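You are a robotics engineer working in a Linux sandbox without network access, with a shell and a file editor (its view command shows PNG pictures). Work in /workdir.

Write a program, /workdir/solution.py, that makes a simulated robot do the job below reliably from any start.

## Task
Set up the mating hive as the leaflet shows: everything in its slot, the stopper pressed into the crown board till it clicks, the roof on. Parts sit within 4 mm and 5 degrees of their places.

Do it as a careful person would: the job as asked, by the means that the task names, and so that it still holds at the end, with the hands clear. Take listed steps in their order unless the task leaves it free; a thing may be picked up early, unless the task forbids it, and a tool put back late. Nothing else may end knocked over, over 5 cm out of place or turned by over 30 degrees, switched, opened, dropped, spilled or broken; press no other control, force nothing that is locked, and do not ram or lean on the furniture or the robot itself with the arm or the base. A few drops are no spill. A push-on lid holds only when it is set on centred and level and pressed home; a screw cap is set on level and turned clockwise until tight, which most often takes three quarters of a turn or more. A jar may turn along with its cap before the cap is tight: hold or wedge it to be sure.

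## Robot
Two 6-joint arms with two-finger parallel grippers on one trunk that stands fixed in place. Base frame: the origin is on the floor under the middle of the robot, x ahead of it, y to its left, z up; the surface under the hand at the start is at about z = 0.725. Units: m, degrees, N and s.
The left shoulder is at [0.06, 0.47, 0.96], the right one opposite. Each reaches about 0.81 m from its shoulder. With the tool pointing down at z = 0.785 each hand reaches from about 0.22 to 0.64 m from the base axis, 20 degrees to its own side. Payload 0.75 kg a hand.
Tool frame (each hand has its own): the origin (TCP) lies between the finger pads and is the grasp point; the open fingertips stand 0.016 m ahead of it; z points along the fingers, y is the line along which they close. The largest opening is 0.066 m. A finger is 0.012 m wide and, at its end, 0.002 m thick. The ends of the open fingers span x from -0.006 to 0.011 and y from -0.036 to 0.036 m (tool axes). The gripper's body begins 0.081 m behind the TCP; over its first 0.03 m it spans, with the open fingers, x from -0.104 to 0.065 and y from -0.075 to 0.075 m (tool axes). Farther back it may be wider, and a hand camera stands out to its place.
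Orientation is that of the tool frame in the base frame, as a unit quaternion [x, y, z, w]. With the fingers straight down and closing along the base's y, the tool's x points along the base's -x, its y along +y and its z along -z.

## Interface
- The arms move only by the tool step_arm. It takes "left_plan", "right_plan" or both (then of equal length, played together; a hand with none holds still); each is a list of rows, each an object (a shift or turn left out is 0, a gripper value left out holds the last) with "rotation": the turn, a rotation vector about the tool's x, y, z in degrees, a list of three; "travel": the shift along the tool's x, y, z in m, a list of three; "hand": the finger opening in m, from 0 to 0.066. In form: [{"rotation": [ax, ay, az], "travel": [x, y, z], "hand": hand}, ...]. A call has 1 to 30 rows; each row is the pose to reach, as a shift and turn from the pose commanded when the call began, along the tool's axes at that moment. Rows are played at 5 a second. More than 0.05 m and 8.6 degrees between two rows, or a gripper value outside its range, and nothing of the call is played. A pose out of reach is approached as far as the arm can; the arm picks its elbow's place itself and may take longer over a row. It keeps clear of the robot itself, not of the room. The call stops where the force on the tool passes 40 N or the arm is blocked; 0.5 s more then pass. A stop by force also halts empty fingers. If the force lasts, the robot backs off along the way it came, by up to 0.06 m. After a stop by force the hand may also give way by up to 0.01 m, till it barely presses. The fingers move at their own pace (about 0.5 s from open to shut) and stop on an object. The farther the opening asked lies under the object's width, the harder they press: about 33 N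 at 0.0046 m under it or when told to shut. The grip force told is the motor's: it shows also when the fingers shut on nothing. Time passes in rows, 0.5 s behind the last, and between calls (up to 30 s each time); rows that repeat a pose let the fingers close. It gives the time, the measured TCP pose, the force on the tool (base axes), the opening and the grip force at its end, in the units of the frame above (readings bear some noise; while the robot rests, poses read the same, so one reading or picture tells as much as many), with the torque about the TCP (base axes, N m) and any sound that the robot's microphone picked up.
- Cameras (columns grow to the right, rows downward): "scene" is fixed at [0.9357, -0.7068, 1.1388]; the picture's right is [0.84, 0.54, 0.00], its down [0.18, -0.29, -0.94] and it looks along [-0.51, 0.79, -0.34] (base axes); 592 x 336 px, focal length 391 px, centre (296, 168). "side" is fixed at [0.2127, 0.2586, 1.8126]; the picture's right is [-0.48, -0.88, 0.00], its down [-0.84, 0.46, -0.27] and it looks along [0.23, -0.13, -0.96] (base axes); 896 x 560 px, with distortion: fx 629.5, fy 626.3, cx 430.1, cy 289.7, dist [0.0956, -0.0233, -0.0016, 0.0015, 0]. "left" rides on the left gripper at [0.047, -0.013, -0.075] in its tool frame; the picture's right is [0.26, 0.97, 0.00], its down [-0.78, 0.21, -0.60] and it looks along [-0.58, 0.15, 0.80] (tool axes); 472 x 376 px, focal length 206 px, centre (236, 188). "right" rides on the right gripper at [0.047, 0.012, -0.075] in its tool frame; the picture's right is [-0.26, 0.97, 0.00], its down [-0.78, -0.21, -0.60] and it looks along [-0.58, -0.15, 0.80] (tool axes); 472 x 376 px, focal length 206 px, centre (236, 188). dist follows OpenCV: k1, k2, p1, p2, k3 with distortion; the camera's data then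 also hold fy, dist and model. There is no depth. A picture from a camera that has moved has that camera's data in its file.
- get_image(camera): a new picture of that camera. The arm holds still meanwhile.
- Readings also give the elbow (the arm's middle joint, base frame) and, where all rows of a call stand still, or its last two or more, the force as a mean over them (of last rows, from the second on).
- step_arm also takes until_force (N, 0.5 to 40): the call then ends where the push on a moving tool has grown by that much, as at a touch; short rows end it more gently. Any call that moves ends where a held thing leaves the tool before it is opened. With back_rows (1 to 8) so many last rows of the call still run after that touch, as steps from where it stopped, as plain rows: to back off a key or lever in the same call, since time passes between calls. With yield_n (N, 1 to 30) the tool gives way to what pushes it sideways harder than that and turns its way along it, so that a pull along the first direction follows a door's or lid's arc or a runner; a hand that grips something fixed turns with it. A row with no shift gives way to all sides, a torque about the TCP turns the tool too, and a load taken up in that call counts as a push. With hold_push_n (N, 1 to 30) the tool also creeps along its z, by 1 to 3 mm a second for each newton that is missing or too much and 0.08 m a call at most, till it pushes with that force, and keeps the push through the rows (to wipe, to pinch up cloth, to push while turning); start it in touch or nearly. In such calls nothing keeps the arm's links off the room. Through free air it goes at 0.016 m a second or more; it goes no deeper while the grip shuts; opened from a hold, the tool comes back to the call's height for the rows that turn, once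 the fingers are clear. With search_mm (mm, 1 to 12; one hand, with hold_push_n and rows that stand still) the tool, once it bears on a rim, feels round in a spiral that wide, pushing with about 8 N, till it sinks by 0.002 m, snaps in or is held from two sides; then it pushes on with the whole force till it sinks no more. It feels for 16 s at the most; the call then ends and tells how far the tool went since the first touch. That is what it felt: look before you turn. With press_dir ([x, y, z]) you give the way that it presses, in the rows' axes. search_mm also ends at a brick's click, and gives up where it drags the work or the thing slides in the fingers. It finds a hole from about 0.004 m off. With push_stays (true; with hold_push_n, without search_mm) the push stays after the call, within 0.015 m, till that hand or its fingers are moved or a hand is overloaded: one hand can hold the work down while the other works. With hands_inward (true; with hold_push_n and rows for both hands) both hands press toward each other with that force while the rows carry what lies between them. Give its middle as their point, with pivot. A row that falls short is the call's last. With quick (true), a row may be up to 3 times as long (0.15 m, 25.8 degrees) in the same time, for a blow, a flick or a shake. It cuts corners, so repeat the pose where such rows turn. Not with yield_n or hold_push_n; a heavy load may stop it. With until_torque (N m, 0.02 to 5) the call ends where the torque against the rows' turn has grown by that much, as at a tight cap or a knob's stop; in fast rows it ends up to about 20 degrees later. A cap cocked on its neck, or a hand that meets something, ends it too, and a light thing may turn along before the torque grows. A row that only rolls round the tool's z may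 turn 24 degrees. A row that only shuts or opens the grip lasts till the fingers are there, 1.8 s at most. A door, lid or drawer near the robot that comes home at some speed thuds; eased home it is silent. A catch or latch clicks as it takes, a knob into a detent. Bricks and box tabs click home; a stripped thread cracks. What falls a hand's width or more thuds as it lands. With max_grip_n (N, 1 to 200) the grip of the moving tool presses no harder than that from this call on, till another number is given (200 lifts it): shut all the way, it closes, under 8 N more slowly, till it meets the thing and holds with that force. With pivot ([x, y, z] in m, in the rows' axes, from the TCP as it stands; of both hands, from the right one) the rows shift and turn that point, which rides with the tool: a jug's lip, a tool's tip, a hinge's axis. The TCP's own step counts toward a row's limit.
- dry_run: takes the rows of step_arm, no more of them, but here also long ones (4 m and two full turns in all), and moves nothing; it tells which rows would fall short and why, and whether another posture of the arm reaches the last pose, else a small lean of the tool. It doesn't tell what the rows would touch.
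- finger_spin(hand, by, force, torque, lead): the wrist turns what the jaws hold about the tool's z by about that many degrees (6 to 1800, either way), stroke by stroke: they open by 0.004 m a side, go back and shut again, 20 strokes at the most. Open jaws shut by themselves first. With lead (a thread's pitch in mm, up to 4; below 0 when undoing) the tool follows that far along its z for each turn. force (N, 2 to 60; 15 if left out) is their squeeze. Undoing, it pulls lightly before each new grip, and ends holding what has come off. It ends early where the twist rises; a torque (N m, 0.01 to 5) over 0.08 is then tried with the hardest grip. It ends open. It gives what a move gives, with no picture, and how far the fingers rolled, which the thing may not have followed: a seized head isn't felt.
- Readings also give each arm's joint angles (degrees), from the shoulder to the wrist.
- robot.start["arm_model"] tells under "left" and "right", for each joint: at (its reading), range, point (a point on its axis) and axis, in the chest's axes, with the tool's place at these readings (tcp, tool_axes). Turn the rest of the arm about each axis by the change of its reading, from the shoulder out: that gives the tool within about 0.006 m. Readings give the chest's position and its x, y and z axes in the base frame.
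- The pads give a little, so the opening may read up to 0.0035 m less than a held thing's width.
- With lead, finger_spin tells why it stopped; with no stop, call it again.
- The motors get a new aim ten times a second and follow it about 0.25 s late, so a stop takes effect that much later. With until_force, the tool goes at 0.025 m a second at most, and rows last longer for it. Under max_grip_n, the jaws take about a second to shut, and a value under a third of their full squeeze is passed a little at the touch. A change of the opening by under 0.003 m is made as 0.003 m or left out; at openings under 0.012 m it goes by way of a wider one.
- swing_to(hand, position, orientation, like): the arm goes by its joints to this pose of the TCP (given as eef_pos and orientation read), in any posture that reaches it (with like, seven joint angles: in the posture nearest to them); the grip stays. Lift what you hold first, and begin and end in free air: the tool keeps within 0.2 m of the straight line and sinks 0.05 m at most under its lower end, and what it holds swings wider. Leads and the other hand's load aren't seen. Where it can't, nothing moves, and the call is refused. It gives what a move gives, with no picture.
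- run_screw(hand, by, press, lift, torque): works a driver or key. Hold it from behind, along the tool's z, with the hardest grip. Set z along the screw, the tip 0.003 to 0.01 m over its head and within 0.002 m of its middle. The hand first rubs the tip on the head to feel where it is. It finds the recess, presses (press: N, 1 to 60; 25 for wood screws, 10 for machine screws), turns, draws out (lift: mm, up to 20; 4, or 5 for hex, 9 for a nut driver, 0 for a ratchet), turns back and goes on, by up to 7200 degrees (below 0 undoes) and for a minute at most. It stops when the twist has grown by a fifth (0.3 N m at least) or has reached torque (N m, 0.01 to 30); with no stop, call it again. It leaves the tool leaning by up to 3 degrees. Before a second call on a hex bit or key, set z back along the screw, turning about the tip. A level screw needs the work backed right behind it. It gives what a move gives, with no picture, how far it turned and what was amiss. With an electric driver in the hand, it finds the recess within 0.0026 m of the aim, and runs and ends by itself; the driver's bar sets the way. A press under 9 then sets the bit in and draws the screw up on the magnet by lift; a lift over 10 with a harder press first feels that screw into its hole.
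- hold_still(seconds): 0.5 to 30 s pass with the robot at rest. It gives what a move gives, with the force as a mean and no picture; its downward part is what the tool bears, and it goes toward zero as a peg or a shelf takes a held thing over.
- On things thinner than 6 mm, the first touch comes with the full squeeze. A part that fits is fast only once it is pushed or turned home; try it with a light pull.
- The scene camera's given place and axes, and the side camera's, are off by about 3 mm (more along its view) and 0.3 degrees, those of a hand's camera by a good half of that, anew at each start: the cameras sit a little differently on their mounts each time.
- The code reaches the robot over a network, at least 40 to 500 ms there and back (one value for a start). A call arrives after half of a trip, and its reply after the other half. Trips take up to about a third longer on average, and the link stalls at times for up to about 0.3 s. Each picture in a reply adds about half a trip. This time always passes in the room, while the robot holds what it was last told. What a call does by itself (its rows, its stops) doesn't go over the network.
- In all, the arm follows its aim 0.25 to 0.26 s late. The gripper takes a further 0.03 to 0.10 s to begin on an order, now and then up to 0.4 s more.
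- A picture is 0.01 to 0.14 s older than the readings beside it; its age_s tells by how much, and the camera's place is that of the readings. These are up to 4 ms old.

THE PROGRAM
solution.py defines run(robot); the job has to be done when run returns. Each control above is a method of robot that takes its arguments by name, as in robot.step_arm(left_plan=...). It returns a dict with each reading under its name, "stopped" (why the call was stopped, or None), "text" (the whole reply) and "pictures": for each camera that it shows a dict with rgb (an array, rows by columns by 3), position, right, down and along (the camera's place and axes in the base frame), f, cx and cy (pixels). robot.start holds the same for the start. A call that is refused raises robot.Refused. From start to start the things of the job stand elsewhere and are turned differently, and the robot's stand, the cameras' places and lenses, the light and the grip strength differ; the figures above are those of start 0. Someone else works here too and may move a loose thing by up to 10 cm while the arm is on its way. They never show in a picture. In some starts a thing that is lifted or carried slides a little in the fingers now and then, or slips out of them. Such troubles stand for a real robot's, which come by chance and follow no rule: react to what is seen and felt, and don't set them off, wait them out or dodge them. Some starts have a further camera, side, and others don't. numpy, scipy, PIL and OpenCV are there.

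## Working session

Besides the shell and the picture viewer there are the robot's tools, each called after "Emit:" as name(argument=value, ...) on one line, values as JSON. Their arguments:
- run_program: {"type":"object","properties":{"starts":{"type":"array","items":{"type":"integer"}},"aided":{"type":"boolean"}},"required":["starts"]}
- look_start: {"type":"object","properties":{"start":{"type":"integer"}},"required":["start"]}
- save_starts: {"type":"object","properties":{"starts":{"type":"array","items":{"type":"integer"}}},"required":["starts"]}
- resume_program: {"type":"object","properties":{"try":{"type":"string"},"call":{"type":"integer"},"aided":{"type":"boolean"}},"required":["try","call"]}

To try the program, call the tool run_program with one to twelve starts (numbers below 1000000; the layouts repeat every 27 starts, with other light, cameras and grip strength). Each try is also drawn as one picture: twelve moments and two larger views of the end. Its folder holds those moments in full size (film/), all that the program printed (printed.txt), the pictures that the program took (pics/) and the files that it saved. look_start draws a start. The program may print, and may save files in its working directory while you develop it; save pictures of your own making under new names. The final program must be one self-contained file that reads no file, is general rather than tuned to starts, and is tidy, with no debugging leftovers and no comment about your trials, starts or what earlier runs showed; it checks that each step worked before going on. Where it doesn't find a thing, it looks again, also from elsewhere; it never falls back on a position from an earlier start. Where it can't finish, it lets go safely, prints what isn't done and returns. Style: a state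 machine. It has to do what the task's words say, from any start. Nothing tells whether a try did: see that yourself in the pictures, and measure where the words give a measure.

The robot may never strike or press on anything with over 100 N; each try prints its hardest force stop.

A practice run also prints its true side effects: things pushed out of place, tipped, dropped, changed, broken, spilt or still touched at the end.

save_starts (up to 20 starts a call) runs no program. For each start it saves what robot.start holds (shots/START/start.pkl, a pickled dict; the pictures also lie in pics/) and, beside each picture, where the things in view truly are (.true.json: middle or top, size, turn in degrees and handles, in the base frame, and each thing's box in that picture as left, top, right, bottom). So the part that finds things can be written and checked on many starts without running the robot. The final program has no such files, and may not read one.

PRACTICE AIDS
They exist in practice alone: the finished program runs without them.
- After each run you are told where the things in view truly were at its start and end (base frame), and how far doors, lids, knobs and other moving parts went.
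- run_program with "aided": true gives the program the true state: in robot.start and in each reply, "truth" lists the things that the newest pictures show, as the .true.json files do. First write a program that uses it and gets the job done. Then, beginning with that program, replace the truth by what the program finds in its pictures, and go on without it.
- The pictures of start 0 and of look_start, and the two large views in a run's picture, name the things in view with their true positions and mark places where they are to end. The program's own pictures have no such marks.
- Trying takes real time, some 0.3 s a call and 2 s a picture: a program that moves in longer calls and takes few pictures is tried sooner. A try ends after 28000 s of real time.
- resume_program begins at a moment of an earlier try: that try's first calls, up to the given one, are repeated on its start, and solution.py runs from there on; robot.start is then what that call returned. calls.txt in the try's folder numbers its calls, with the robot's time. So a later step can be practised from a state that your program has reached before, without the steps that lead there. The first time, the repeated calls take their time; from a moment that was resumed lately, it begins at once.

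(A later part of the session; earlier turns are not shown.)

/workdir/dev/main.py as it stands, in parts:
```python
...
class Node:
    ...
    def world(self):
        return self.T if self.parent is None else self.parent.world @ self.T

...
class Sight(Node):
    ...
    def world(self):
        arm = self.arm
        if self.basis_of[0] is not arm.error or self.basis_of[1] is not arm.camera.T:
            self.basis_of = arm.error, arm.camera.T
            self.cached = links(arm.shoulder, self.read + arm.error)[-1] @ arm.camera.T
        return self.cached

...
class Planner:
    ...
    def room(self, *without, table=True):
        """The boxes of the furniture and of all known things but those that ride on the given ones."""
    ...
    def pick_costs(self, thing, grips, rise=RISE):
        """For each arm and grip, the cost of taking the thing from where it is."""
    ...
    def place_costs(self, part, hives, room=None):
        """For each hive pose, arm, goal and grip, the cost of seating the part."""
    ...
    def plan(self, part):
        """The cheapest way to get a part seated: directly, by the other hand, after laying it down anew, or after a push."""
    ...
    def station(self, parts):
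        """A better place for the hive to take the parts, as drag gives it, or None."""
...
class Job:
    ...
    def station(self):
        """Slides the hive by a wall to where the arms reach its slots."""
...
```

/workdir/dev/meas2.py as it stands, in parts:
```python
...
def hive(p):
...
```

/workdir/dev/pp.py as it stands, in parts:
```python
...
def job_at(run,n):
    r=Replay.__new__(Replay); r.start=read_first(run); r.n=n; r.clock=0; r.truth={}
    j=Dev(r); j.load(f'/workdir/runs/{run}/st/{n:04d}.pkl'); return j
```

```bash
cd /workdir/dev; cat src/g_plan.py
```

```text
# ------------------------------------------------------------------ planning

Plan = namedtuple("Plan", "cost arm grip push", defaults=(None, None))
Push = namedtuple("Push", "heading weight ready first last")
RISE = 100
ANYTHING = Boxes.of([(0, 1000, -700, 700, 700, 870)])
BOUNDS = Boxes.of([(800, 1000, -1000, 1000, 700, 1050), *both((740, 1000, 360, 1000, 700, 1060), 1),
                   *both((-300, 1000, 670, 1000, 0, 2000), 1)])


def strain(arm, poses, limit=4):
    """A cost for coming near the arm's limits at any of the poses along the third axis from the end."""
    least = leeway(arm.shoulder, poses).min(-1)
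    return np.where(least < limit, np.inf, (np.maximum(20 - least, 0) / 10) ** 2)


def squeeze(gaps):
    """A cost for narrow gaps."""
    return np.where(gaps < 0.8 * MM, np.inf, (np.maximum(0.007 - gaps, 0) / 0.004) ** 2)


def between(a, b, degrees=4.0):
    """Joint angles from just after a to b."""
    n = int(np.abs(b - a).max() / degrees) + 1
    return a + (b - a) * np.linspace(0, 1, n + 1)[1:, None]


def sliding(A, B):
    """Poses on the table from just after A to B."""
    angle, way = step_between(A, B)[5], (B - A)[:3, 3]
    n = int(max(abs(angle) / 0.05, np.linalg.norm(way) / 0.008)) + 1
    shares = np.arange(1, n + 1)[:, None] / n
    return list(step_poses(np.c_[A[:3, 3] + shares * way, (math.atan2(A[1, 0], A[0, 0]) + shares * angle) * Z]))


class Planner:
    def __init__(self, arms, hive, things, rng):
        self.arms, self.hive, self.things, self.rng = arms, hive, things, rng
        self.searching, self.shunned, self.tried, self.blocked, self.ground = True, Counter(), [], [], FIELD

    def other(self, arm):
        return self.arms[arm is self.arms[0]]

    def room(self, *without, table=True):
        """The boxes of the furniture and of all known things but those that ride on the given ones."""
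        room = TRUNK + BOUNDS + TABLE_TOP if table else TRUNK + BOUNDS
        if self.searching:
            room += ANYTHING
        for thing in self.things:
            if thing.known and not any(thing.rides_on(w) for w in without):
                room += thing.boxes()
        return room

    def route(self, arm, goal):
        """Joint angles that lead to the goal clear of everything, or None."""
        room, hand = self.room(arm) + self.other(arm).boxes(), arm.hand()

        def measure(path):
            frames = links(arm.shoulder, path)
            return np.minimum(hand.gaps(frames[:, 6], room), FOREARM_BOX.gaps(frames[:, 2], room)), frames[:, 6]

        end_gaps, ends = measure(np.array([arm.q, goal]))
        if end_gaps[1] < 0.002:
            return None

        def free(a, b):
            gaps, poses = measure(between(a, b, 1.5))
            away = np.linalg.norm(poses[:, None, :3, 3] - ends[:, :3, 3], axis=2)
            return np.all(gaps >= np.minimum((end_gaps - 0.003 + 8 * margin * away).min(1), margin))

        vias = np.array([pose(unit((arm.shoulder - T[:3, 3]) * (1, 1, 0)) * inward + Z * up) @ T
                         for T in ends for up in (0.05, 0.11, 0.18) for inward in (0, 0.07)])
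        nodes = np.vstack([arm.q, goal, arm.home, joints_for(arm.shoulder, vias)[leeway(arm.shoulder, vias) > 0]])
        for margin in (0.03, 0.03, 0.02, 0.012):
            chain = shortest_chain(nodes, free)
            if chain:
                return [nodes[k] for k in chain]
            more = nodes[self.rng.integers(len(nodes), size=60)] + self.rng.normal(size=(60, 6)) * (15, 12, 15, 20, 15, 30)
            more = np.clip(more, JOINT_LOW, JOINT_HIGH)
            nodes = np.vstack([nodes, more[measure(more)[0] > 0.035][:15]])
        return None

    def lookouts(self, arm, focus, room, distances, tilts, more=()):
        """Tool poses in free air from which the camera looks at a point."""
        ways = np.array([rz(a) @ ry(tilt) @ DOWN for a in range(0, 360, 15) for tilt in tilts])
        offsets = np.array([shift(z=-d) @ rz(roll) @ rx(-20) for d in distances for roll in range(0, 360, 45)])
        tools = (pose(focus) @ ways[:, None] @ offsets @ inv(arm.camera.T)).reshape(-1, 4, 4)
        for place in self.blocked:
            tools = tools[np.linalg.norm(tools[:, :3, 3] - place, axis=1) > 0.12]
        tools = np.array([*more, *self.rng.permutation(tools[leeway(arm.shoulder, tools) > 8])[:500]]).reshape(-1, 4, 4)
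        forearms = links(arm.shoulder, joints_for(arm.shoulder, tools))[:, 2]
        return tools[np.minimum(gripper(WIDE).gaps(tools, room), FOREARM_BOX.gaps(forearms, room)) > 0.035][:200]

    def fresh_view(self, focus, pictures):
        """An empty hand and its pose for looking at a point from near, and from elsewhere than in the pictures."""
        options = []
        for arm in (arm for arm in self.arms if not arm.load):
            room = self.room() + self.other(arm).boxes() if self.other(arm).load else self.room()
            for tool in self.lookouts(arm, focus, room, (250, 300, 360, 440), (10, 20, 30, 40)):
                eye = (tool @ arm.camera.T)[:3, 3]
                apart = min([0.16] + [np.linalg.norm(eye - p.camera.world[:3, 3]) for p in pictures])
                hidden = room.hide(eye[None], focus + CORNERS[1::2] * (0.04, 0.04, 0.01)).mean()
                effort = np.abs(joints_for(arm.shoulder, tool) - arm.q).max() / 4000
                options.append((np.linalg.norm(eye - focus) / 2 - apart + hidden / 4 + effort, arm, tool))
        return min(options, key=lambda option: option[0])[1:] if options else (None, None)

    def viewpoint(self, arm, targets, focus, room):
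        """The tool pose from which the camera best measures the targets, given as (shape, pose)."""
        tools = self.lookouts(arm, focus, room, (160, 210, 270, 350), (12, 27, 42, 57), [arm.T])
        if not len(tools):
            return None
        q = joints_for(arm.shoulder, tools)
        cost = 0.15 * (np.abs(q - arm.q).max(1) > 1) + 0.002 * np.abs(q - arm.q).max(1)
        for shape, T in targets:
            near = np.argsort(np.linalg.norm(apply(T, shape.points) - focus, axis=1) * self.rng.uniform(0.3, 1, len(shape.points)))
            some = self.rng.permutation(near[:max(70, len(near) // 2)])[:70]
            points, along = apply(T, shape.points[some]), shape.ways[some] @ T[:3, :3].T
            cost += [self.vagueness(arm, tool, points, along, focus, room) for tool in tools]
        return tools[np.argmin(cost)]

    @staticmethod
    def vagueness(arm, tool, points, along, focus, room):
        """The logarithm of the error left after seeing these edge points from a tool pose."""
        camera = tool @ arm.camera.T
        local, eye = apply(inv(camera), points), camera[:3, 3]
        seen = (np.abs(local[:, :2]) < local[:, 2:] * (1.05, 0.82)).all(1)
        seen &= ~room.hide(eye[None], points) & ~OPEN_FINGERS.hide(arm.camera.T[None, :3, 3], apply(inv(tool), points))
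        ray = points[seen] - eye
        normal = np.cross(unit(ray), along[seen]) / np.linalg.norm(ray, axis=1, keepdims=True)
        J = np.c_[normal, np.cross(points[seen] - focus, normal) / 0.06]
        return 0.5 * math.log(np.trace(np.linalg.inv(J.T @ J + 0.5 * np.eye(6))))

    def pick_costs(self, thing, grips, rise=RISE):
        """For each arm and grip, the cost of taking the thing from where it is."""
        if isinstance(thing.parent, Arm):
            return np.where([[arm.load is thing and g is arm.load_grip for g in grips] for arm in self.arms], 0, np.inf)
        poses = thing.world @ np.array([g.T for g in grips])
        way = np.stack([poses, poses @ shift(z=-BACK_OFF), shift(z=rise) @ poses], 1)
        cost = np.array([strain(arm, way) for arm in self.arms]) + [g.cost for g in grips]
        for tool in self.tried:
            apart = inv(tool) @ poses
            cost += 1.5 * (apart[:, 1, 1] * apart[:, 2, 2]) ** 30 * (np.linalg.norm(apart[:, :3, 3], axis=1) < 0.025)
        within = np.flatnonzero(np.isfinite(cost).any(0))
        room = sum((t.boxes() for t in self.things if t.parent is thing), self.room(thing))
        if len(within):
            cost[:, within] += squeeze(grip_gaps([grips[k] for k in within], thing.world, room))
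        return cost

    def place_costs(self, part, hives, room=None):
        """For each hive pose, arm, goal and grip, the cost of seating the part."""
        final = np.flatnonzero([g.final for g in part.grips])
        grips = [part.grips[k] for k in final]
        poses = np.array(part.goals)[:, None] @ np.array([g.T for g in grips])
        way = hives[:, None, None, None] @ np.stack([poses, poses @ shift(z=-BACK_OFF), part.stops[0] @ poses], 2)
        room = HIVE.solid if room is None else HIVE.solid + room.moved(inv(hives[0]))
        cost = np.array([squeeze(grip_gaps(grips, goal, room, True) + 0.002) for goal in part.goals])
        out = np.full((len(hives), 2, len(part.goals), len(part.grips)), np.inf, np.float32)
        out[..., final] = np.stack([strain(arm, way) + cost for arm in self.arms], 1)
        return out

    def plan(self, part):
        """The cheapest way to get a part seated: directly, by the other hand, after laying it down anew, or after a push."""
        pick = self.pick_costs(part, part.grips)
        place = self.place_costs(part, self.hive.world[None], self.room(part, self.hive))[0].min(1)
        cost = np.minimum(pick + place, pick + ASIDE_COST + place.min() if part.stands else np.inf)
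        for k in np.argsort(pick + [4 * g.final for g in part.grips], axis=None)[:16]:
            a, g = np.unravel_index(k, pick.shape)
            if pick[a, g] + HANDOVER_COST + place[1 - a].min() < cost.min():
                passing = self.handover(self.arms[a], part, part.grips[g], place[1 - a])
                cost[a, g] = min(cost[a, g], pick[a, g] + HANDOVER_COST + passing[0])
        a, g = np.unravel_index(cost.argmin(), cost.shape)
        plans = [Plan(cost[a, g], self.arms[a], part.grips[g])]
        least = PUSH_COST + place.min() + self.shunned[part]
        if is_pushable(part) and cost[a, g] > least + 2:
            pushing = self.pushes(part)[0]
            plans.append(pushing._replace(cost=least + pushing.cost))
        return min(plans, key=lambda plan: plan.cost)

    def distance(self, thing):
        return min(np.linalg.norm((thing.centre() - arm.shoulder)[:2]) for arm in self.arms)

    def pushes(self, part):
        """Plans, the best first, for pushing a light part with the fingertips to where it is easier to take."""
        room, around, others = self.room(), self.room(part), self.room(part, table=False)
        start, hand, plans = part.T, gripper(0), [Plan(np.inf, None)]
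        grips = [g for g, gap in zip(part.grips, grip_gaps(part.grips, laid_down(part), TABLE_TOP)) if gap > MM]
        farthest = max(self.distance(part) - 0.01, 0.66)
        for heading, length in product(range(0, 360, 15), (0.03, 0.06, 0.09)) if grips else ():
            way = rz(heading)[:3, 0]
            shifts = np.array([pose(way * d) for d in np.linspace(0, length, 5)])
            gaps = part.shape.solid.gaps(shifts @ start, others, 0.05)
            if gaps[1:].min() < min(gaps[0], 0.012) or not self.on_table(part.shape, shifts[-1:] @ start, 0.02)[0]:
                continue
            part.T = shifts[-1] @ laid_down(part)
            next_push = 8 + 40 * max(self.distance(part) - 0.5, 0) if self.distance(part) < farthest else np.inf
            cost = min(self.pick_costs(part, grips[::len(grips) // 100 + 1]).min(), next_push)
            cost += 30 * (0.05 - gaps[-1]) + 10 * length + self.shunned[heading]
            part.T, best = start, Plan(plans[0].cost + 4, None)
            for (tip, lead, weight, extra), arm in product(touches(part, way), self.arms):
                tools = pose(tip) @ LEANS[:, None]
                poses = np.concatenate([pose(lead) @ tools @ shift(z=-BACK_OFF), pose(lead) @ tools, shifts @ tools], 1)
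                costs = cost + extra + strain(arm, poses) / 2 + 1 + LEANS[:, 2, 2]
                k = np.argsort(costs)[:min(60, (costs < best.cost).sum())]
                if len(k):
                    ahead, behind = hand.gaps(poses[k, :2], room, 0.008), hand.gaps(poses[k, 2:], around, 0.008)
                    clear = np.hstack([ahead.reshape(len(k), -1), behind.reshape(len(k), -1)]).min(1)
                    costs = costs[k] + squeeze(clear + 0.002 * (clear > 0.002))
                    if costs.min() < best.cost:
                        best = Plan(costs.min(), arm, push=Push(heading, weight, *poses[k[costs.argmin()], (1, 2, -1)]))
            if best.push:
                plans = sorted(plans + [best], key=lambda plan: plan.cost)
        return plans

    def handover(self, giver, part, held, place):
        """The cost, the other hand's grip and the part's pose for passing a held part on."""
        cost = place + [g.cost for g in part.grips]
        for g in np.argsort(cost)[:min(40, np.isfinite(cost).sum())]:
            if both_fit(held, part.grips[g]):
                meeting = self.meeting(giver, held.T, part.grips[g].T)
                if meeting is not None:
                    return cost[g], part.grips[g], meeting
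        return np.inf, None, None

    def goal_for(self, arm, part, width):
        """The goal at which the arm can seat the part as it holds it now, or None."""
        grip, room = Grip(inv(part.T), width, WIDE, 0, True), self.room(part, self.hive).moved(inv(self.hive.world)) + HIVE.solid
        tools = np.array(part.goals) @ grip.T
        way = self.hive.world @ np.stack([tools, tools @ shift(z=-BACK_OFF), part.stops[0] @ tools], 1)
        cost = strain(arm, way, -1) + [squeeze(grip_gaps([grip], goal, room, True)[0] + 0.005) for goal in part.goals]
        return part.goals[cost.argmin()] if np.isfinite(cost.min()) else None

    def aside(self, arm, part, rest):
        """A free spot to lay the held part on, a given way up, from which it is cheap to take it again, or None."""
        held, room, hand = part.T, self.room(part), gripper(min(arm.width + 2 * RELEASE, WIDE))
        foot, tips = apply(rest, part.shape.hull)[:, 2].min(), hand.moved(rest @ inv(held)).corners()[..., 2].min()
        rest = pose(-Z * np.clip(tips, foot - 0.012, foot)) @ rest
        spots = step_poses(self.rng.uniform((0.3, -0.52, TABLE, 0, 0, -math.pi), (0.58, 0.52, TABLE, 0, 0, math.pi), (2500, 6))) @ rest
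        spots = spots[self.on_table(part.shape, spots, 0.01)]
        tools = spots @ inv(held)
        cost = strain(arm, np.stack([tools, tools @ shift(z=-BACK_OFF), shift(z=60) @ tools], 1))
        spots, tools, cost = (x[np.isfinite(cost)] for x in (spots, tools, cost))
        cost += squeeze(hand.gaps(tools, room, 0.008) + 0.002)
        gaps = part.shape.solid.gaps(spots, self.room(part, table=False), 0.09)
        cost += np.where(gaps < 0.02, np.inf, (0.09 - gaps) * 30)
        options = []
        for k in np.argsort(cost)[:min(60, np.isfinite(cost).sum()):4]:
            part.parent, part.T = None, spots[k]
            options.append((cost[k] + self.plan(part).cost, k))
        part.parent, part.T = arm, held
        return spots[min(options)[1]] if options else None

    def meeting(self, giver, held, taken):
        """A pose of a part in the air at which both arms reach their grips on it, or None."""
        taker, room = self.other(giver), self.room(giver)
        poses = step_poses(np.pad(np.random.default_rng(0).uniform((0.3, -0.06, 0.93), (0.46, 0.06, 1.08), (3000, 3)), ((0, 0), (0, 3))))
        poses[:, :3, :3] = Rotation.random(3000, random_state=0).as_matrix()
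        back = np.array([EYE, shift(z=-2 * BACK_OFF)])
        least = np.min([leeway(arm.shoulder, poses[:, None] @ T @ back) for arm, T in ((giver, held), (taker, taken))], (0, 2))
        for k in np.argsort(-least)[:min(20, (least > 10).sum())]:
            one, two = (arm.boxes(joints_for(arm.shoulder, poses[k] @ T)) for arm, T in ((giver, held), (taker, taken)))
            elbows = Boxes(one.poses[-2:], one.halves[-2:]), Boxes(two.poses[-2:], two.halves[-2:])
            if min(one.gaps(EYE, room + elbows[1]), two.gaps(EYE, room + elbows[0])) > 0.035:
                return poses[k]
        return None

    def on_table(self, shape, poses, overhang):
        """Whether the shape, at each pose, keeps to the part of the table that the things were found on."""
        corners = apply(poses, shape.hull)[..., :2]
        return np.all((corners > self.ground[0] - overhang) & (corners < self.ground[1] + overhang), (1, 2))

    def drag(self, goal, vias):
        """The cheapest way to slide the hive to a pose: cost, arm, grip and the hive's poses."""
        hive, room = self.hive, self.room(self.hive)
        start, poses, others = hive.world, np.array([g.T for g in hive.grips]), self.room(self.hive, table=False)
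        ends = self.pick_costs(hive, hive.grips, 0) + squeeze(grip_gaps(hive.grips, goal, room))
        ends += [strain(arm, goal @ poses[:, None] @ shift(z=-2 * BACK_OFF)[None]) + (np.inf if arm.load else 0) for arm in self.arms]
        options = []
        for via in (start, *vias) if np.isfinite(ends.min()) else ():
            way = np.array([*sliding(start, via), *sliding(via, goal)])
            if len(options) < 12 and is_free(way, others):
                cost = ends + [strain(arm, way @ poses[:, None]) for arm in self.arms] + len(way) / 25
                options += [(cost[a, g], a, g, way) for a, g in zip(*np.nonzero(np.isfinite(cost)))]
        for cost, a, g, way in sorted(options, key=lambda option: option[0]):
            arm, grip = self.arms[a], hive.grips[g]
            steady = np.abs(np.diff(joints_for(arm.shoulder, way @ grip.T), axis=0)).max() < 45
            if steady and gripper(grip.width).gaps(way @ grip.T, room).min() > 0.008:
                return cost, arm, grip, way
        return np.inf, None, None, None

    def effort(self, parts, bound=np.inf):
        """The cost of seating the parts in turn, with the hive where it is thought to be."""
        total = 0
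        for part in parts:
            total += min(self.plan(part).cost, 5 * HOPELESS if part is parts[0] else HOPELESS)
            part.known = False
            if total > bound:
                break
        for part in parts:
            part.known = True
        return total

    def station(self, parts):
        """A better place for the hive to take the parts, as drag gives it, or None."""
        hive, start, room = self.hive, self.hive.T, self.room(self.hive, table=False)
        least, choice = self.effort(parts) - MOVING_COST + HOPELESS * is_cramped(start)[0], None
        spots = step_poses(self.rng.uniform((0.28, -0.25, TABLE, 0, 0, -math.pi), (0.55, 0.25, TABLE, 0, 0, math.pi), (12000, 6)))
        spots = spots[self.on_table(HIVE, spots, 0.03) & ~is_cramped(spots, 0.017)]
        spots = spots[HIVE_BLOCK.gaps(spots, room, 0.02) > 0.014][:900]
        vias = [T for T in sorted(spots, key=lambda T: len(sliding(start, T)))[:200:4] if is_free(sliding(start, T), room)]
        guess = np.linalg.norm(spots[:, :3, 3] - start[:3, 3], axis=1) * 4
        hive.known = False
        for part in parts:
            cap = 5 * HOPELESS if part is parts[0] else HOPELESS
            if part.shape is not STOPPER:
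                guess += np.minimum(self.rough_costs(part, spots, part is parts[0]), cap)
            part.known = False
        for thing in (hive, *parts):
            thing.known = True
        tried = []
        for k in np.argsort(guess):
            if guess[k] > least or len(tried) >= (14 if least < 5 * HOPELESS else 40):
                break
            if any(np.abs(apply(spots[k], HIVE.hull) - apply(T, HIVE.hull)).max() < 0.025 for T in tried):
                continue
            drag = self.drag(spots[k], vias)
            if drag[0] < least:
                tried.append(spots[k])
                hive.T = spots[k]
                cost = drag[0] + self.effort(parts, least - drag[0])
                hive.T = start
                if cost < least:
                    least, choice = cost, drag
        return choice

    def rough_costs(self, part, spots, thorough):
        """A quick guess at the cost of a part for each of many poses of the hive."""
        pick = self.pick_costs(part, part.grips)
        final = np.flatnonzero([g.final for g in part.grips])
        place = self.place_costs(part, spots).min(2)
        taken = np.tile(pick.min(1), (len(spots), 1))
        for a, costs in enumerate(pick if thorough else ()):
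            taken[:, a] = np.inf
            for g in np.argsort(costs)[:40:4]:
                hand = gripper(part.grips[g].opening).moved(part.world @ part.grips[g].T)
                taken[:, a] = np.minimum(taken[:, a], costs[g] + squeeze(HIVE_BLOCK.gaps(spots, hand, 0.01)))
        direct = (pick[:, final] + place[:, :, final]).min((1, 2))
        passed = (taken + place.min(2)[:, ::-1]).min(1) + HANDOVER_COST
        detour = taken.min(1) + ASIDE_COST if part.stands else np.inf
        for cost, _, _, push in self.pushes(part)[:-1][:20] if thorough and is_pushable(part) and pick.min() > 2 else ():
            swept = part.boxes().moved(push.last @ inv(push.first))
            for T in (push.ready @ shift(z=-BACK_OFF), push.ready, push.last):
                swept += gripper(0).moved(T)
            detour = np.minimum(detour, PUSH_COST + cost + squeeze(HIVE_BLOCK.gaps(spots, swept, 0.01)))
        return np.min([direct, passed, detour + place.min((1, 2))], 0)


HANDOVER_COST, PUSH_COST, ASIDE_COST, MOVING_COST, HOPELESS = 6, 16, 13, 3, 14
LEANS = np.array([rz(a) @ ry(tilt) @ DOWN @ rz(roll) @ inv(TIP) for tilt in (0, 15, 30, 40, 46, 51)
                  for a in range(0, 360, 15 if tilt else 360) for roll in range(0, 360, 30)])
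LEANS = LEANS[gripper(0).gaps(pose(Z * (TABLE + 0.006)) @ LEANS, TABLE_TOP) > 0.002]
HIVE_BLOCK = Boxes.of([(-119, 119, -66, 66, 0, 118), (PORCH - 36, PORCH + 36, -88, -66, 0, 44)])
OPEN_FINGERS = Boxes(gripper(WIDE).poses[:-len(PALM.poses)], gripper(WIDE).halves[:-len(PALM.poses)])


def is_free(way, room):
    """Whether the hive keeps clear along a way, or at least comes no nearer to things than it is."""
    gaps = HIVE_BLOCK.gaps(np.array(way), room, 0.01)
    return gaps.min() > min(0.008, max(gaps[0] - 0.001, 0.002))


def is_cramped(hives, margin=0.01):
    """Whether the roof would come too near the robot, for each pose of the hive."""
    return ROOF.solid.gaps(hives, TRUNK, 0.02) < margin


def is_pushable(part):
    """Whether a part lies low on the table, so that a push won't tip it over."""
    return part.parent is None and apply(part.T, part.shape.hull)[:, 2].max() < TABLE + 0.065 and part.shape not in (CROWN, ROOF)


def touches(part, way):
    """Where the fingertips can move a part a given way, from behind or by bearing on its top:
    the point, the shift from there to where they come down, the force to bear with and a cost."""
    hull, centre = apply(part.T, part.shape.hull), part.centre()
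    rear = centre - way * ((centre - hull) @ way).max()
    for height in (0.006, 0.016):
        if hull[:, 2].max() > TABLE + height - 0.003:
            yield np.r_[rear[:2], TABLE + height], -0.014 * way, 0, 100 * (height - 0.006)
    depth, _, normal = cast([part], centre + Z / 10, -Z[None])
    if normal[0] @ unit(Z - 0.5 * way) > 0.82 and depth[0] < 1 and np.abs(laid_down(part) - part.T).max() < 0.12:
        yield centre + Z * (0.1 - depth[0]), 0.009 * Z, 5, 1.5


def laid_down(thing):
    """The nearest pose in which a thing rests on the table."""
    rest = max(thing.rests, key=lambda R: R[2, :3] @ thing.world[2, :3])
    flat = thing.world[:3, :3] @ rest[:3, :3].T
    T = rz(math.degrees(math.atan2(flat[1, 0] - flat[0, 1], flat[0, 0] + flat[1, 1]))) @ rest
    T[:3, 3] = thing.centre() - apply(T, thing.shape.middle)
    T[2, 3] += TABLE - apply(T, thing.shape.hull)[:, 2].min()
    return T


def at_rest(thing, others):
    """The thing's pose; laid down if it is nearly so, and has nothing else to rest on."""
    flat = laid_down(thing)
    gaps = thing.shape.solid.gaps(np.array([thing.T, flat]), sum((other.boxes() for other in others), TRUNK))
    return flat if angle_between(flat, thing.T) < 15 and gaps.min() > 0.004 else thing.T


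def both_fit(one, two):
    """Whether one hand can come into its grip, and the other leave its own, without their touching."""
    return all(grip_gaps([a], EYE, gripper(b.width).moved(b.T))[0] > 0.002 for a, b in ((one, two), (two, one)))


def shortest_chain(nodes, free):
    """The shortest way from the first node to the second along free edges, which are tried lazily."""
    length = np.linalg.norm((nodes[:, None] - nodes) * (1, 1, 1, 0.4, 0.5, 0.2), axis=2) + 5
    tried = set()
    while True:
        cost, before = dijkstra(length, indices=0, return_predecessors=True)
        if np.isinf(cost[1]):
            return None
        chain = [1]
        while chain[0]:
            chain.insert(0, before[chain[0]])
        for a, b in zip(chain, chain[1:]):
            if (a, b) not in tried and not free(nodes[a], nodes[b]):
                length[a, b] = length[b, a] = np.inf
                break
            tried.add((a, b))
        else:
            return chain
```

```bash
cd /workdir/dev; cat src/e_arm.py src/f_parts.py; cat pp.py
```

```text
# ------------------------------------------------------------------ the arms

class Trouble(Exception):
    """A step did not work out."""


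# Degrees by which each joint rests off its command: by weight (SAG) and, against its last
# motion, by friction (DRAG). Columns: constant, then per metre of lever of elbow, wrist, hand.
SAG = np.array([(0, 0, 0, 0), (0.164, 1.54, -0.06, 1.535), (-0.103, 0, 0.51, 1.2),
                (0, 0, 0, 6.04), (0.047, 0, 0, 1.77), (0, 0, 0, 0)])
DRAG = np.array([(0.15, 0, 0, 0), (0.052, 0.39, 0.06, 1.285), (0.27, 0, 0.07, 0.425),
                 (0.13, 0, 0, 0), (0.153, 0, 0, 0.43), (0.13, 0, 0, 0)])
HAND_MASS = 0.5
WIDE = 0.066
TIP = shift(3.5, 0, 16)
FINGERTIPS = np.array([(0, 0.03, 0.01), (0, -0.03, 0.01), (0, 0, -0.02)])


def paced(path):
    """The rows after the first, with more between them where the arm is stretched: there, speed reads as a great force."""
    rows = []
    for a, b in zip(path, path[1:]):
        ease = np.clip((min(a[2], b[2]) - 11) / 48, 0.2, 1) ** 1.5
        n = int(np.abs((b - a)[1:3] / (4.5, 6.5)).max() / ease) + 1
        rows += [a + (b - a) * (k + 1) / n for k in range(n)]
    return rows


class Sight(Node):
    """A hand's camera as it stood at given joint readings."""

    def __init__(self, arm):
        self.arm, self.read, self.basis_of, self.cached = arm, arm.read, (None, None), None

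    @property
    def world(self):
        arm = self.arm
        if self.basis_of[0] is not arm.error or self.basis_of[1] is not arm.camera.T:
            self.basis_of = arm.error, arm.camera.T
            self.cached = links(arm.shoulder, self.read + arm.error)[-1] @ arm.camera.T
        return self.cached

    def sway(self, size):
        arm, M = self.arm, np.zeros((6, size))
        M[:, arm.slot] = adjoint(inv(arm.camera.T)) @ jacobian(arm.shoulder, self.read + arm.error)
        M[:, arm.camera.slot] = np.eye(6)
        return M


class Arm(Node):
    """An arm's tool frame. Its uncertain quantities are the errors of the joint readings."""

    def __init__(self, side, robot, belief, call):
        super().__init__(side)
        self.belief, self.call, self.refusal = belief, call, robot.Refused
        self.mirror = 1 if side == "left" else -1
        self.signs = np.array([-self.mirror, 1, 1, -self.mirror, 1, -self.mirror])
        self.shoulder = np.array([0.06, 0.47 * self.mirror, 0.96])
        self.home = np.array([-15.0 * self.mirror, -15, 100, 0, 90, 0])
        self.error, self.read, self.way, self.bias = np.zeros(6), None, np.ones(6), np.zeros((2, 6))
        self.load, self.load_grip, self.mass, self.held_width, self.opening = None, None, 0, 0, WIDE
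        belief.reset(self, np.diag(np.radians([1.2, 1.2, 1.2, 3, 2.2, 3])))
        self.sense(robot.start)
        self.aim, self.aim_is_exact = self.T, False
        self.camera = Node(side + " camera", inv(self.T) @ camera_pose(robot.start["pictures"][side]), self)
        belief.reset(self.camera, spread(1.3, 1.3, 2.5, 0.2, 0.2, 0.2))

    @property
    def q(self):
        return self.read + self.error

    def state(self):
        return self.error

    def nudge(self, state, step):
        self.error = state + np.degrees(step)
        self.T = links(self.shoulder, self.q)[-1]

    def basis(self):
        return jacobian(self.shoulder, self.q)

    def sense(self, reply):
        """Takes the readings in; the tool's pose refines the rounded joint angles."""
        q = np.delete(reply[self.name + "_joint angles"], 2) * self.signs
        told = pose(reply[self.name + "_eef_pos"], Rotation.from_quat(reply[self.name + "_orientation"]).as_matrix())
        weight = 1 / np.array([5e-5] * 3 + [6e-4] * 3)
        A = np.vstack([jacobian(self.shoulder, q) * weight[:, None], np.eye(6) / 5e-4])
        off = np.r_[step_between(links(self.shoulder, q)[-1], told) * weight, np.zeros(6)]
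        q = q + np.degrees(np.linalg.lstsq(A, off, rcond=None)[0])
        if self.read is not None:
            moved = np.abs(q - self.read)
            self.belief.loosen(self, np.diag(np.radians(0.013 * np.sqrt(moved + moved.mean()))))
        self.read, self.width = q, reply[self.name + "_width"]
        self.nudge(self.error, np.zeros(6))

    def hand(self):
        """The boxes of the gripper and of what it holds, in the tool frame."""
        boxes = gripper(self.width)
        return boxes + self.load.shape.solid.moved(self.load.T) if self.load else boxes

    def boxes(self, q=None):
        frames = links(self.shoulder, self.q if q is None else q)
        return gripper(self.width).moved(frames[6]) + FOREARM_BOX.moved(frames[2]) + UPPER_ARM_BOX.moved(frames[1])

    def droop(self, path, ways, push=0):
        """How far the joints will rest off their commands along a path, the fingertips pushing down with so many N."""
        frames = links(self.shoulder, path)
        origins, axes = frames[:, :6, :3, 3], (frames[:, :6, :3, :3] @ JOINT_AXES[:, :, None])[..., 0]

        def lever(frame, point):
            return (np.cross(apply(frames[:, frame], [point]) - origins, (0, 0, -1)) * axes).sum(2)

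        hand = lever(6, (0, 0, -0.1)) - push / (9.81 * HAND_MASS) * lever(6, TIP[:3, 3])
        if self.load:
            hand += self.mass / HAND_MASS * lever(6, apply(self.load.T, self.load.shape.middle))
        levers = np.stack([lever(2, (0, 0, 0)), lever(4, (0, 0, 0)), hand], 2)
        drag = DRAG[:, 0] + np.abs((levers * DRAG[:, 1:]).sum(2))
        return SAG[:, 0] + (levers * SAG[:, 1:]).sum(2) - ways * drag + np.where(ways > 0, *self.bias)

    def follow(self, path, learn=0.0, push=0):
        """Plays joint angles, one set a row, making up for sag and friction."""
        path, ways, turning = paced([self.q, *path]), [], self.q
        for q in path:
            onward = (q - turning) * self.way
            self.way = np.where(onward < -0.02, -self.way, self.way)
            turning = np.where((onward > 0) | (onward < -0.02), q, turning)
            ways.append(self.way)
        path, ways = np.vstack([self.q, path, path[-1]]), np.array([ways[0], *ways, ways[-1]])
        self.play(links(self.shoulder, path - self.error - self.droop(path, ways, push))[:, -1])
        if self.miss(links(self.shoulder, path[-1])[-1]) > 0.04:
            self.lose_aim()
            raise Trouble(f"the {self.name} arm did not get there")
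        miss = np.clip(self.q - path[-1], -1.5, 1.5)
        change = learn * miss * np.minimum(0.5 + np.abs(miss), 1) * np.where([self.way > 0, self.way < 0], 1, 0.5)
        self.bias = np.clip(self.bias + change, -2.5, 2.5)

    def play(self, poses):
        """Commands the tool to the poses in turn, with more rows between them where they are far apart."""
        rows = []
        for A, B in zip([self.aim, *poses], poses):
            step = step_between(A, B)
            n = int(max(np.linalg.norm(step[:3]) / 0.046, np.linalg.norm(step[3:]) / 0.14)) + 1
            rows += [A @ step_pose(step * (k + 1) / n) for k in range(n)]
        for chunk in np.array_split(rows, math.ceil(len(rows) / 28)):
            steps = [step_between(self.aim, T) for T in chunk]
            plan = [{"travel": s[:3].tolist(), "rotation": np.degrees(s[3:]).tolist()} for s in steps]
            stop = self.take_aim(self.call("step_arm", **{self.name + "_plan": plan}), chunk)
            if stop:
                raise Trouble(f"the {self.name} arm {stop}")

    def take_aim(self, reply, rows):
        """Keeps track of the commanded pose after a call with these rows. Tells why it ended early, if it did."""
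        short = re.search(r"out of reach.*?row (\d+)", reply["text"])
        self.aim = rows[min(int(short[1]), len(rows)) - 1 if short else -1]
        self.aim_is_exact &= not short
        if reply["stopped"]:
            self.lose_aim()
            return f"was stopped ({reply['stopped']})"
        return "fell short" if np.linalg.norm((self.aim - rows[-1])[:3, 3]) > 0.008 else None

    def bear_down(self, T, push):
        """With the tool held up near a pose, makes the fingertips push straight down."""
        q = joints_for(self.shoulder, T[None])
        goal = links(self.shoulder, q - self.error - self.droop(q, 0 * q, push))[0, -1]
        self.play(self.aim @ step_poses(np.outer((0.3, 0.6, 0.85, 1, 1, 1), step_between(self.aim, goal))))

    def lose_aim(self):
        """After a stop the commanded pose can only be guessed."""
        self.aim_is_exact = False
        self.aim = links(self.shoulder, self.read - self.droop(self.q[None], 0 * self.way[None])[0])[-1]

    def travel(self, chain):
        """Goes by straight lines in joint space through free air."""
        if not self.aim_is_exact:
            q = self.read - self.droop(self.q[None], 0 * self.way[None])[0]
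            T = links(self.shoulder, q)[-1]
            with suppress(self.refusal):
                reply = self.call("swing_to", hand=self.name, position=T[:3, 3].tolist(), like=np.insert(q * self.signs, 2, 0).tolist(),
                                  orientation=Rotation.from_matrix(T[:3, :3]).as_quat().tolist())
                self.aim_is_exact = True
                self.take_aim(reply, [T])
        path = []
        for a, b in zip(chain, chain[1:]):
            n = int(np.abs((b - a) / (3.5, 3.5, 5, 7, 6, 9)).max()) + 3
            path += list(a + (b - a) * (1 - np.cos(np.linspace(0.6, math.pi, n)))[:, None] / 2)
        self.follow(np.array(path), learn=0.3)

    def glide(self, goal, pace=0.012, learn=0.5, push=0):
        """Moves the tool along a straight line, easing off at the end."""
        step = step_between(self.T, goal)
        n = int(max(np.linalg.norm(step[:3]) / pace, np.linalg.norm(step[3:]) / 0.08) + 2.5)
        share = 1 - (1 - np.arange(1, n + 1) / n) ** 1.7
        poses = self.T @ step_poses(step * share[:, None])
        if leeway(self.shoulder, poses).min() < min(-2, leeway(self.shoulder, self.T) - 1):
            raise Trouble(f"the {self.name} arm cannot reach there")
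        self.follow(joints_for(self.shoulder, poses), learn, push)

    def miss(self, goal, points=FINGERTIPS):
        """How far the worst of some points on the tool is off its goal; height counts little."""
        return np.linalg.norm((apply(self.T, points) - apply(goal, points)) * (1, 1, 0.35), axis=1).max()

    def settle(self, goal, within=0.8 * MM, points=FINGERTIPS):
        for _ in range(4):
            if self.miss(goal, points) > within:
                self.glide(goal)

    def grip(self, opening):
        if abs(opening - self.opening) > MM:
            self.opening = opening
            self.take_aim(self.call("step_arm", **{self.name + "_plan": [{"hand": float(opening)}] * 3}), [self.aim])

    def open(self):
        self.grip(WIDE)

    def hold(self, thing, grip):
        self.load, self.load_grip, self.mass, self.held_width = thing, grip, thing.mass, self.width

    def has_lost_load(self):
        return self.load is not None and self.width < 0.4 * self.held_width

    def picture(self, other):
        picture = Picture(self.call("get_image", camera=self.name)["pictures"][self.name], Sight(self))
        picture.cover(apply(self.T, finger_hulls(self.width)), 3)
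        picture.cover(apply(other.T, finger_hulls(other.width)), 3)
        picture.cover(other.boxes().corners()[-6:], 2)
        return picture


# ------------------------------------------------------------------ grips and places

Grip = namedtuple("Grip", "T width opening cost final")
RELEASE = 5 * MM
PAD = shift(3, 0, 6)
BACK_OFF = 40
HALF_TURN = (EYE, rz(180))
SEEN = 0.24
QUARTERS, FAN = (0, 90, 180, 270), range(-45, 46, 15)
X, Y, Z = np.eye(3)


def pinches(point, across, width, slack, tilts=range(-60, 61, 10), cost=0.0, final=True, toward=(0, 0, -1)):
    """Grips that pinch a point (mm) across a direction, each tilted about that direction."""
    return [Grip(pose(np.array(point) * MM, np.c_[np.cross(y, toward), y, toward]) @ ry(tilt) @ inv(PAD),
                 width * MM, (width + slack) * MM, cost + (tilt / 45) ** 2, final)
            for y in (unit(across), -unit(across)) for tilt in tilts]


def grip_gaps(grips, at, room, leaving=False, far=0.008):
    """The least gap to the room of the gripper on its way into, or out of, each grip of a thing at a pose."""
    poses = np.array([g.T for g in grips])
    openings = np.array([g.width + RELEASE - 2 * MM if leaving else g.opening for g in grips])
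    way = np.array([shift(z=-back) for back in (0, BACK_OFF / 2, BACK_OFF)])
    gaps = np.zeros(len(grips))
    for opening in set(openings):
        same = openings == opening
        gaps[same] = gripper(opening).gaps(at @ poses[same, None] @ way, room, far).reshape(-1, len(way)).min(1)
    return gaps


class Thing(Node):
    """A thing on the table. turns: poses of it with much the same outline. rests: the ways it lies, the usual one first.
    tumbles: it may have fallen, and lie anyhow. known: its pose holds now. seen: its pose tells where to look.
    placed: it stays where it is, whether it shows or not."""

    def __init__(self, name, shape, turns=(EYE,), rests=(EYE,), grips=(), mass=0.0, tumbles=False):
        super().__init__(name)
        self.shape, self.turns, self.rests, self.mass, self.tumbles = shape, turns, rests, mass, tumbles
        self.known = self.seen = self.placed = False
        self.grips = [g for g, gap in zip(grips, grip_gaps(grips, EYE, shape.solid)) if gap > 0.2 * MM] if grips else []

    def boxes(self):
        return self.shape.solid.moved(self.world)

    def centre(self):
        return apply(self.world, self.shape.middle)

    def doubt(self, size=1.0):
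        """How the thing may have moved: in the fingers, in its slot, or about on the table."""
        if isinstance(self.parent, Arm):
            return self.at_pads(spread(1.5, 0.1, 1.5, 0.1, 2.5, 0.1)) * size
        about = adjoint(pose(self.shape.middle, self.T[:3, :3].T))
        if self.parent is not None:
            return about @ spread(1, 1, 0.6, 0.5, 0.5, 0.6) * size
        return about @ (spread(2, 2, 0, 0, 0, 1.5) if self.lies_flat() else spread(1.5, 1.5, 1, 1.2, 1.2, 1.5)) * size

    def least_share(self):
        """The share of its edges that has to show. Cork hardly stands out against the crown board."""
        if self.placed or self.parent and self.shape is STOPPER:
            return 0
        return SEEN / 2 if isinstance(self.parent, Arm) else SEEN

    def at_pads(self, doubt):
        return adjoint(inv(self.T) @ PAD) @ doubt

    def lies_flat(self):
        level = any(self.T[2, :3] @ rest[2, :3] > 0.9999 for rest in self.rests)
        return level and self.shape is not SLIDE and abs(apply(self.T, self.shape.hull)[:, 2].min() - TABLE) < 0.3 * MM


class Part(Thing):
    """A thing that goes into the hive. goals: its right poses there. stops: where it is lined up
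    on its way in, as shifts from the goal along the hive's axes. stands: it may be laid on the table.
    proud: how many mm too high it may look at its last stop, well short of where it could catch."""

    def __init__(self, name, shape, place, alike, stops, stands=True, proud=4.5, **more):
        super().__init__(name, shape, **more)
        self.stands, self.proud = stands, proud
        self.goals = [shift(*place) @ T for T in alike]
        self.stops = [shift(*stop) for stop in stops]
        showing = apply(self.goals[0], shape.hull)[:, 2] > 0.095
        self.marks = shape.hull[showing] if showing.any() else shape.hull

    def off(self, T, goal):
        """How far the corners that show in the hive are from their places."""
        if self.shape is STOPPER:
            return apply(T, self.shape.middle[None]) - apply(goal, self.shape.middle[None])
        return apply(T, self.marks) - apply(goal, self.marks)


def above(*heights):
    return [(0, 0, h) for h in heights]


def turns_about(shape, *turns):
    return [pose(shape.middle) @ T @ pose(-shape.middle) for T in turns]


def make_slide():
    middle = shift(0, 1.7, 28)
    turns = [middle @ ry(a) @ rz(b) @ inv(middle) for a in QUARTERS for b in (0, 180)]
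    grips = pinches((0, -11, 48), X, 16, 11, range(-30, 31, 10), toward=unit((0, 1, -1)))
    for height, skew, roll in product((18, 28, 38, 48), (0, -11, 11, -22, 22), (0, -12, 12)):
        R = (ry(skew) @ rz(roll))[:3, :3]
        cost = ((height - 33) / 15) ** 2 + (skew / 12) ** 2 + (roll / 9) ** 2
        width = (50 + 0.2 * abs(skew)) / R[0, 0]
        grips += pinches((0, 2.5, height), R @ X, width, 66 - width, range(-84, 85, 12), cost, False, toward=R @ -Y)
    for (y, z, length, lean), x in product(((1.7, 28, 56, 0), (-2.1, 30.6, 60, 26)), (0, -5, 5, -14, 14)):
        R = rx(lean)[:3, :3]
        grips += pinches((x, y, z), R @ Z, length, 66 - length, range(-56, 57, 8), 3 + lean / 10 + abs(x) / 10, False, toward=R @ -Y)
    return Part("entrance slide", SLIDE, (PORCH, -70.4, 12), [EYE],
                [(0, -25, 60), (0, -4, 37), *above(35, 28.5, 0)],
                turns=turns, rests=(rx(64), rx(-90)), grips=grips, mass=0.015, tumbles=True)


def rim_pinches(thickness, slack, side):
    """Grips on the faces of a plate: at its top to seat it, and all round to pass it on."""
    grips = [g for y in (-20, 0, 20) for g in pinches((0, y, 85), X, thickness, slack, cost=abs(y) / 30)]
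    for sign, (y, z, rise) in product((-1, 1), ((side, 82, -1), (side, 60, -1), (side, 40, 0), (side - 10, 12, 1), (10, 12, 9))):
        grips += pinches((0, sign * y, z), X, thickness, slack, FAN, 1 + (z < 50), False, toward=unit((0, -sign, rise)))
    return grips


def make_excluder():
    return Part("queen excluder", EXCLUDER, (46, 0, 12), HALF_TURN, above(125, 109, 102.5, 96.5, 0), stands=False,
                grips=rim_pinches(4, 18, 47), mass=0.03, rests=(ry(90),), turns=turns_about(EXCLUDER, EYE, rx(90)))


def make_feeder():
    grips = pinches((0, 0, 85), Y, 8, 24) + pinches((0, 0, 90), Y, 8, 24, cost=0.5)
    grips += [g for x in (-4, 4) for g in pinches((x, 0, 95), Y, 8, 24, (-44, -38, -32, 32, 38, 44), 2, False)]
    for y, z in ((-1, 0), (1, 0), (0, -1)):
        grips += pinches((0, 30 * y, 48 + 30 * z), X, 49, 17, FAN, 2, False, toward=(0, -y, -z))
    return Part("fondant feeder", FEEDER, (79.5, 0, 12), HALF_TURN, above(125, 109, 102.5, 96.5, 91, 84.5, 0), grips=grips,
                mass=0.15, rests=(EYE, ry(90), rx(90)), turns=turns_about(FEEDER, *map(rx, QUARTERS)))


def make_frames():
    grips = rim_pinches(18, 14, 44)
    for face, end, (x, y) in product((-1, 1), (-1, 1), ((4, 57.5), (6.5, 57))):
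        grips += pinches((x * face, y * end, 83.5), Z, 9, 16, range(-48, 49, 12), x / 2, False, toward=-face * X)
    return [Part(f"comb frame {k + 1}", FRAME, (x, 0, 23), HALF_TURN, above(112, 19, 12.5, 6.5, 0), stands=False, grips=grips,
                 mass=0.04, rests=(EYE, ry(90)), turns=turns_about(FRAME, *map(rx, QUARTERS)))
            for k, x in enumerate(np.take(FRAME_SLOTS, (2, 3, 1, 0)))]


def make_crown():
    grips = [g for x in (-1, 1) for g in pinches((51 * x, 0, 18), Y, 17, 20) + pinches((67.5 * x, 0, 18), X, 55, 11, cost=1)]
    for x, y in ((-1, 0), (1, 0), (0, -1), (0, 1)):
        grips += pinches((105 * x, 45 * y + 35 * x, 3), Z, 6, 18, FAN, 3, False, toward=(-x, -y, 0))
    return Part("crown board", CROWN, (0, 0, 112), HALF_TURN, above(35, 9, 0), proud=3, grips=grips, mass=0.09)


def make_stopper():
    around, grips = [rz(a) for a in range(0, 360, 30)], []
    for T in around[:6]:
        grips += [g._replace(T=g.T @ shift(z=-4.5)) for g in pinches((0, 0, 19), T[:3, 0], 26, 20, FAN)]
        grips += pinches((0, 0, 5), T[:3, 0], 24, 22, range(-90, 91, 30), 2, False, toward=Z)
    return Part("stopper", STOPPER, (0, 0, 112), around, above(35, 10, 2), proud=2.4, grips=grips, mass=0.005,
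                rests=(EYE, rx(85.3), rx(180)), turns=turns_about(STOPPER, EYE, rx(180), *(T @ rx(88) for T in around)))


def make_parts():
    """The parts in the leaflet's order."""
    roof = Part("hive roof", ROOF, (0, 0, 104), HALF_TURN, above(51, 19, 0), grips=pinches((0, 0, 58), Y, 20, 20), mass=0.2)
    return [make_slide(), make_excluder(), make_feeder(), *make_frames(), make_crown(), make_stopper(), roof]


def make_hive():
    places = [((x, y, 80), Y) for x in (0, -80, 80) for y in (-59, 59)] + [((x, 0, 80), X) for x in (-112, 112)]
    walls = [g for p, across in places for g in pinches(p, across, 14, 20, FAN, abs(p[0]) / 80, False)]
    return Thing("mating hive", HIVE, HALF_TURN, grips=walls, mass=0.25)
from dev import *
from world import topmap
def job_at(run,n):
    r=Replay.__new__(Replay); r.start=read_first(run); r.n=n; r.clock=0; r.truth={}
    j=Dev(r); j.load(f'/workdir/runs/{run}/st/{n:04d}.pkl'); return j
```

```bash
cd /workdir/dev; ls ../runs/054_start1025/st | tr '\n' ' '; grep -n -E "Sliding|Taking|Passing|Laying|Pushing|Trouble" ../runs/054_start1025/log.txt | head -40; cat > q1.py <<'E'
from pp import *
np.set_printoptions(precision=3,suppress=True,linewidth=200)
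j=job_at('054_start1025',512)
P=j.planner; part=j.roof
print('stations',j.stations,'hive',j.hive.world[:3,3],'ground',P.ground)
for t in j.things: print(t.name,t.known,t.parent and t.parent.name,t.world[:3,3])
pick=P.pick_costs(part,part.grips); print(pick)
place=P.place_costs(part,j.hive.world[None],P.room(part,j.hive))[0].min(1); print(place)
print(P.plan(part))
import time; t=time.time()
print(P.station([part]),time.time()-t)
E
python q1.py
```

```text
0029.pkl 0054.pkl 0112.pkl 0157.pkl 0212.pkl 0225.pkl 0279.pkl 0325.pkl 0384.pkl 0439.pkl 0477.pkl 0512.pkl 0536.pkl 0560.pkl 0582.pkl 0603.pkl 0626.pkl 0650.pkl 0672.pkl 0695.pkl 0719.pkl 0742.pkl 0753.pkl 0781.pkl 24:Sliding the hive within reach
34:Taking the entrance slide
41:Passing it to the other hand
59:Taking the queen excluder
76:Taking the fondant feeder
97:Taking the comb frame 1
102:Trouble: the fingers met something on their way to the comb frame 1
103:Taking the comb frame 1
121:Taking the comb frame 2
138:Taking the comb frame 3
156:Taking the comb frame 4
173:Taking the crown board
186:Taking the stopper
200:Taking the hive roof
207:Laying it where it is easier to take
209:Taking the hive roof
216:Laying it where it is easier to take
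218:Taking the hive roof
225:Laying it where it is easier to take
227:Taking the hive roof
234:Laying it where it is easier to take
236:Taking the hive roof
243:Laying it where it is easier to take
245:Taking the hive roof
252:Laying it where it is easier to take
254:Taking the hive roof
261:Laying it where it is easier to take
263:Taking the hive roof
270:Laying it where it is easier to take
272:Taking the hive roof
279:Laying it where it is easier to take
281:Taking the hive roof
288:Laying it where it is easier to take
290:Taking the hive roof
294:Trouble: not where it was: hive roof
298:Taking the hive roof
305:Laying it where it is easier to take
307:Taking the hive roof
314:Trouble: the left arm was stopped (stopped in row 6 (left hand): the held thing left the tool; the commanded pose is now the measured one)
317:Trouble: the left arm was stopped (stopped in row 6 (left hand): the force on the tool passed its limit at 42 N (the readings are from after the stop); the commanded pose is now the measured one)
stations 1 hive [ 0.467 -0.083  0.725] ground [[ 0.27  -0.462]
 [ 0.858  0.429]]
mating hive True None [ 0.467 -0.083  0.725]
hive roof True None [0.341 0.292 0.725]
leaflet True None [ 0.687 -0.109  0.726]
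frame holder True None [ 0.531 -0.271  0.725]
crown board True mating hive [ 0.467 -0.084  0.837]
fondant feeder True mating hive [ 0.387 -0.09   0.737]
slide holder True None [ 0.364 -0.3    0.725]
entrance slide True mating hive [ 0.501 -0.01   0.737]
stopper True mating hive [ 0.467 -0.083  0.837]
queen excluder True mating hive [ 0.421 -0.087  0.737]
comb frame 1 True mating hive [ 0.481 -0.081  0.749]
comb frame 2 True mating hive [ 0.447 -0.085  0.748]
comb frame 3 True mating hive [ 0.517 -0.079  0.748]
comb frame 4 True mating hive [ 0.552 -0.076  0.748]
[[1.235 0.79  0.444 0.198 0.049 0.    0.049 0.198 0.444 0.79  1.235 0.79  0.444 0.198 0.049 0.    0.049 0.198 0.444 0.79 ]
 [  inf   inf   inf   inf   inf   inf   inf   inf   inf   inf   inf   inf   inf   inf   inf   inf   inf   inf   inf   inf]]
[[  inf   inf   inf   inf   inf   inf   inf   inf   inf   inf   inf   inf   inf   inf   inf   inf   inf   inf   inf   inf]
 [0.    0.    0.    0.    0.    0.012 0.    0.    0.    0.    0.    0.    0.    0.    0.    0.012 0.    0.    0.    0.   ]]
Plan(cost=np.float64(13.0), arm=<main.Arm object at 0x7f6af66641a0>, grip=Grip(T=array([[-1.   ,  0.   ,  0.   ,  0.003],
       [ 0.   ,  1.   ,  0.   ,  0.   ],
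       [ 0.   ,  0.   , -1.   ,  0.064],
       [ 0.   ,  0.   ,  0.   ,  1.   ]]), width=0.02, opening=0.04, cost=0.0, final=True), push=None)
None 9.711691617965698
```

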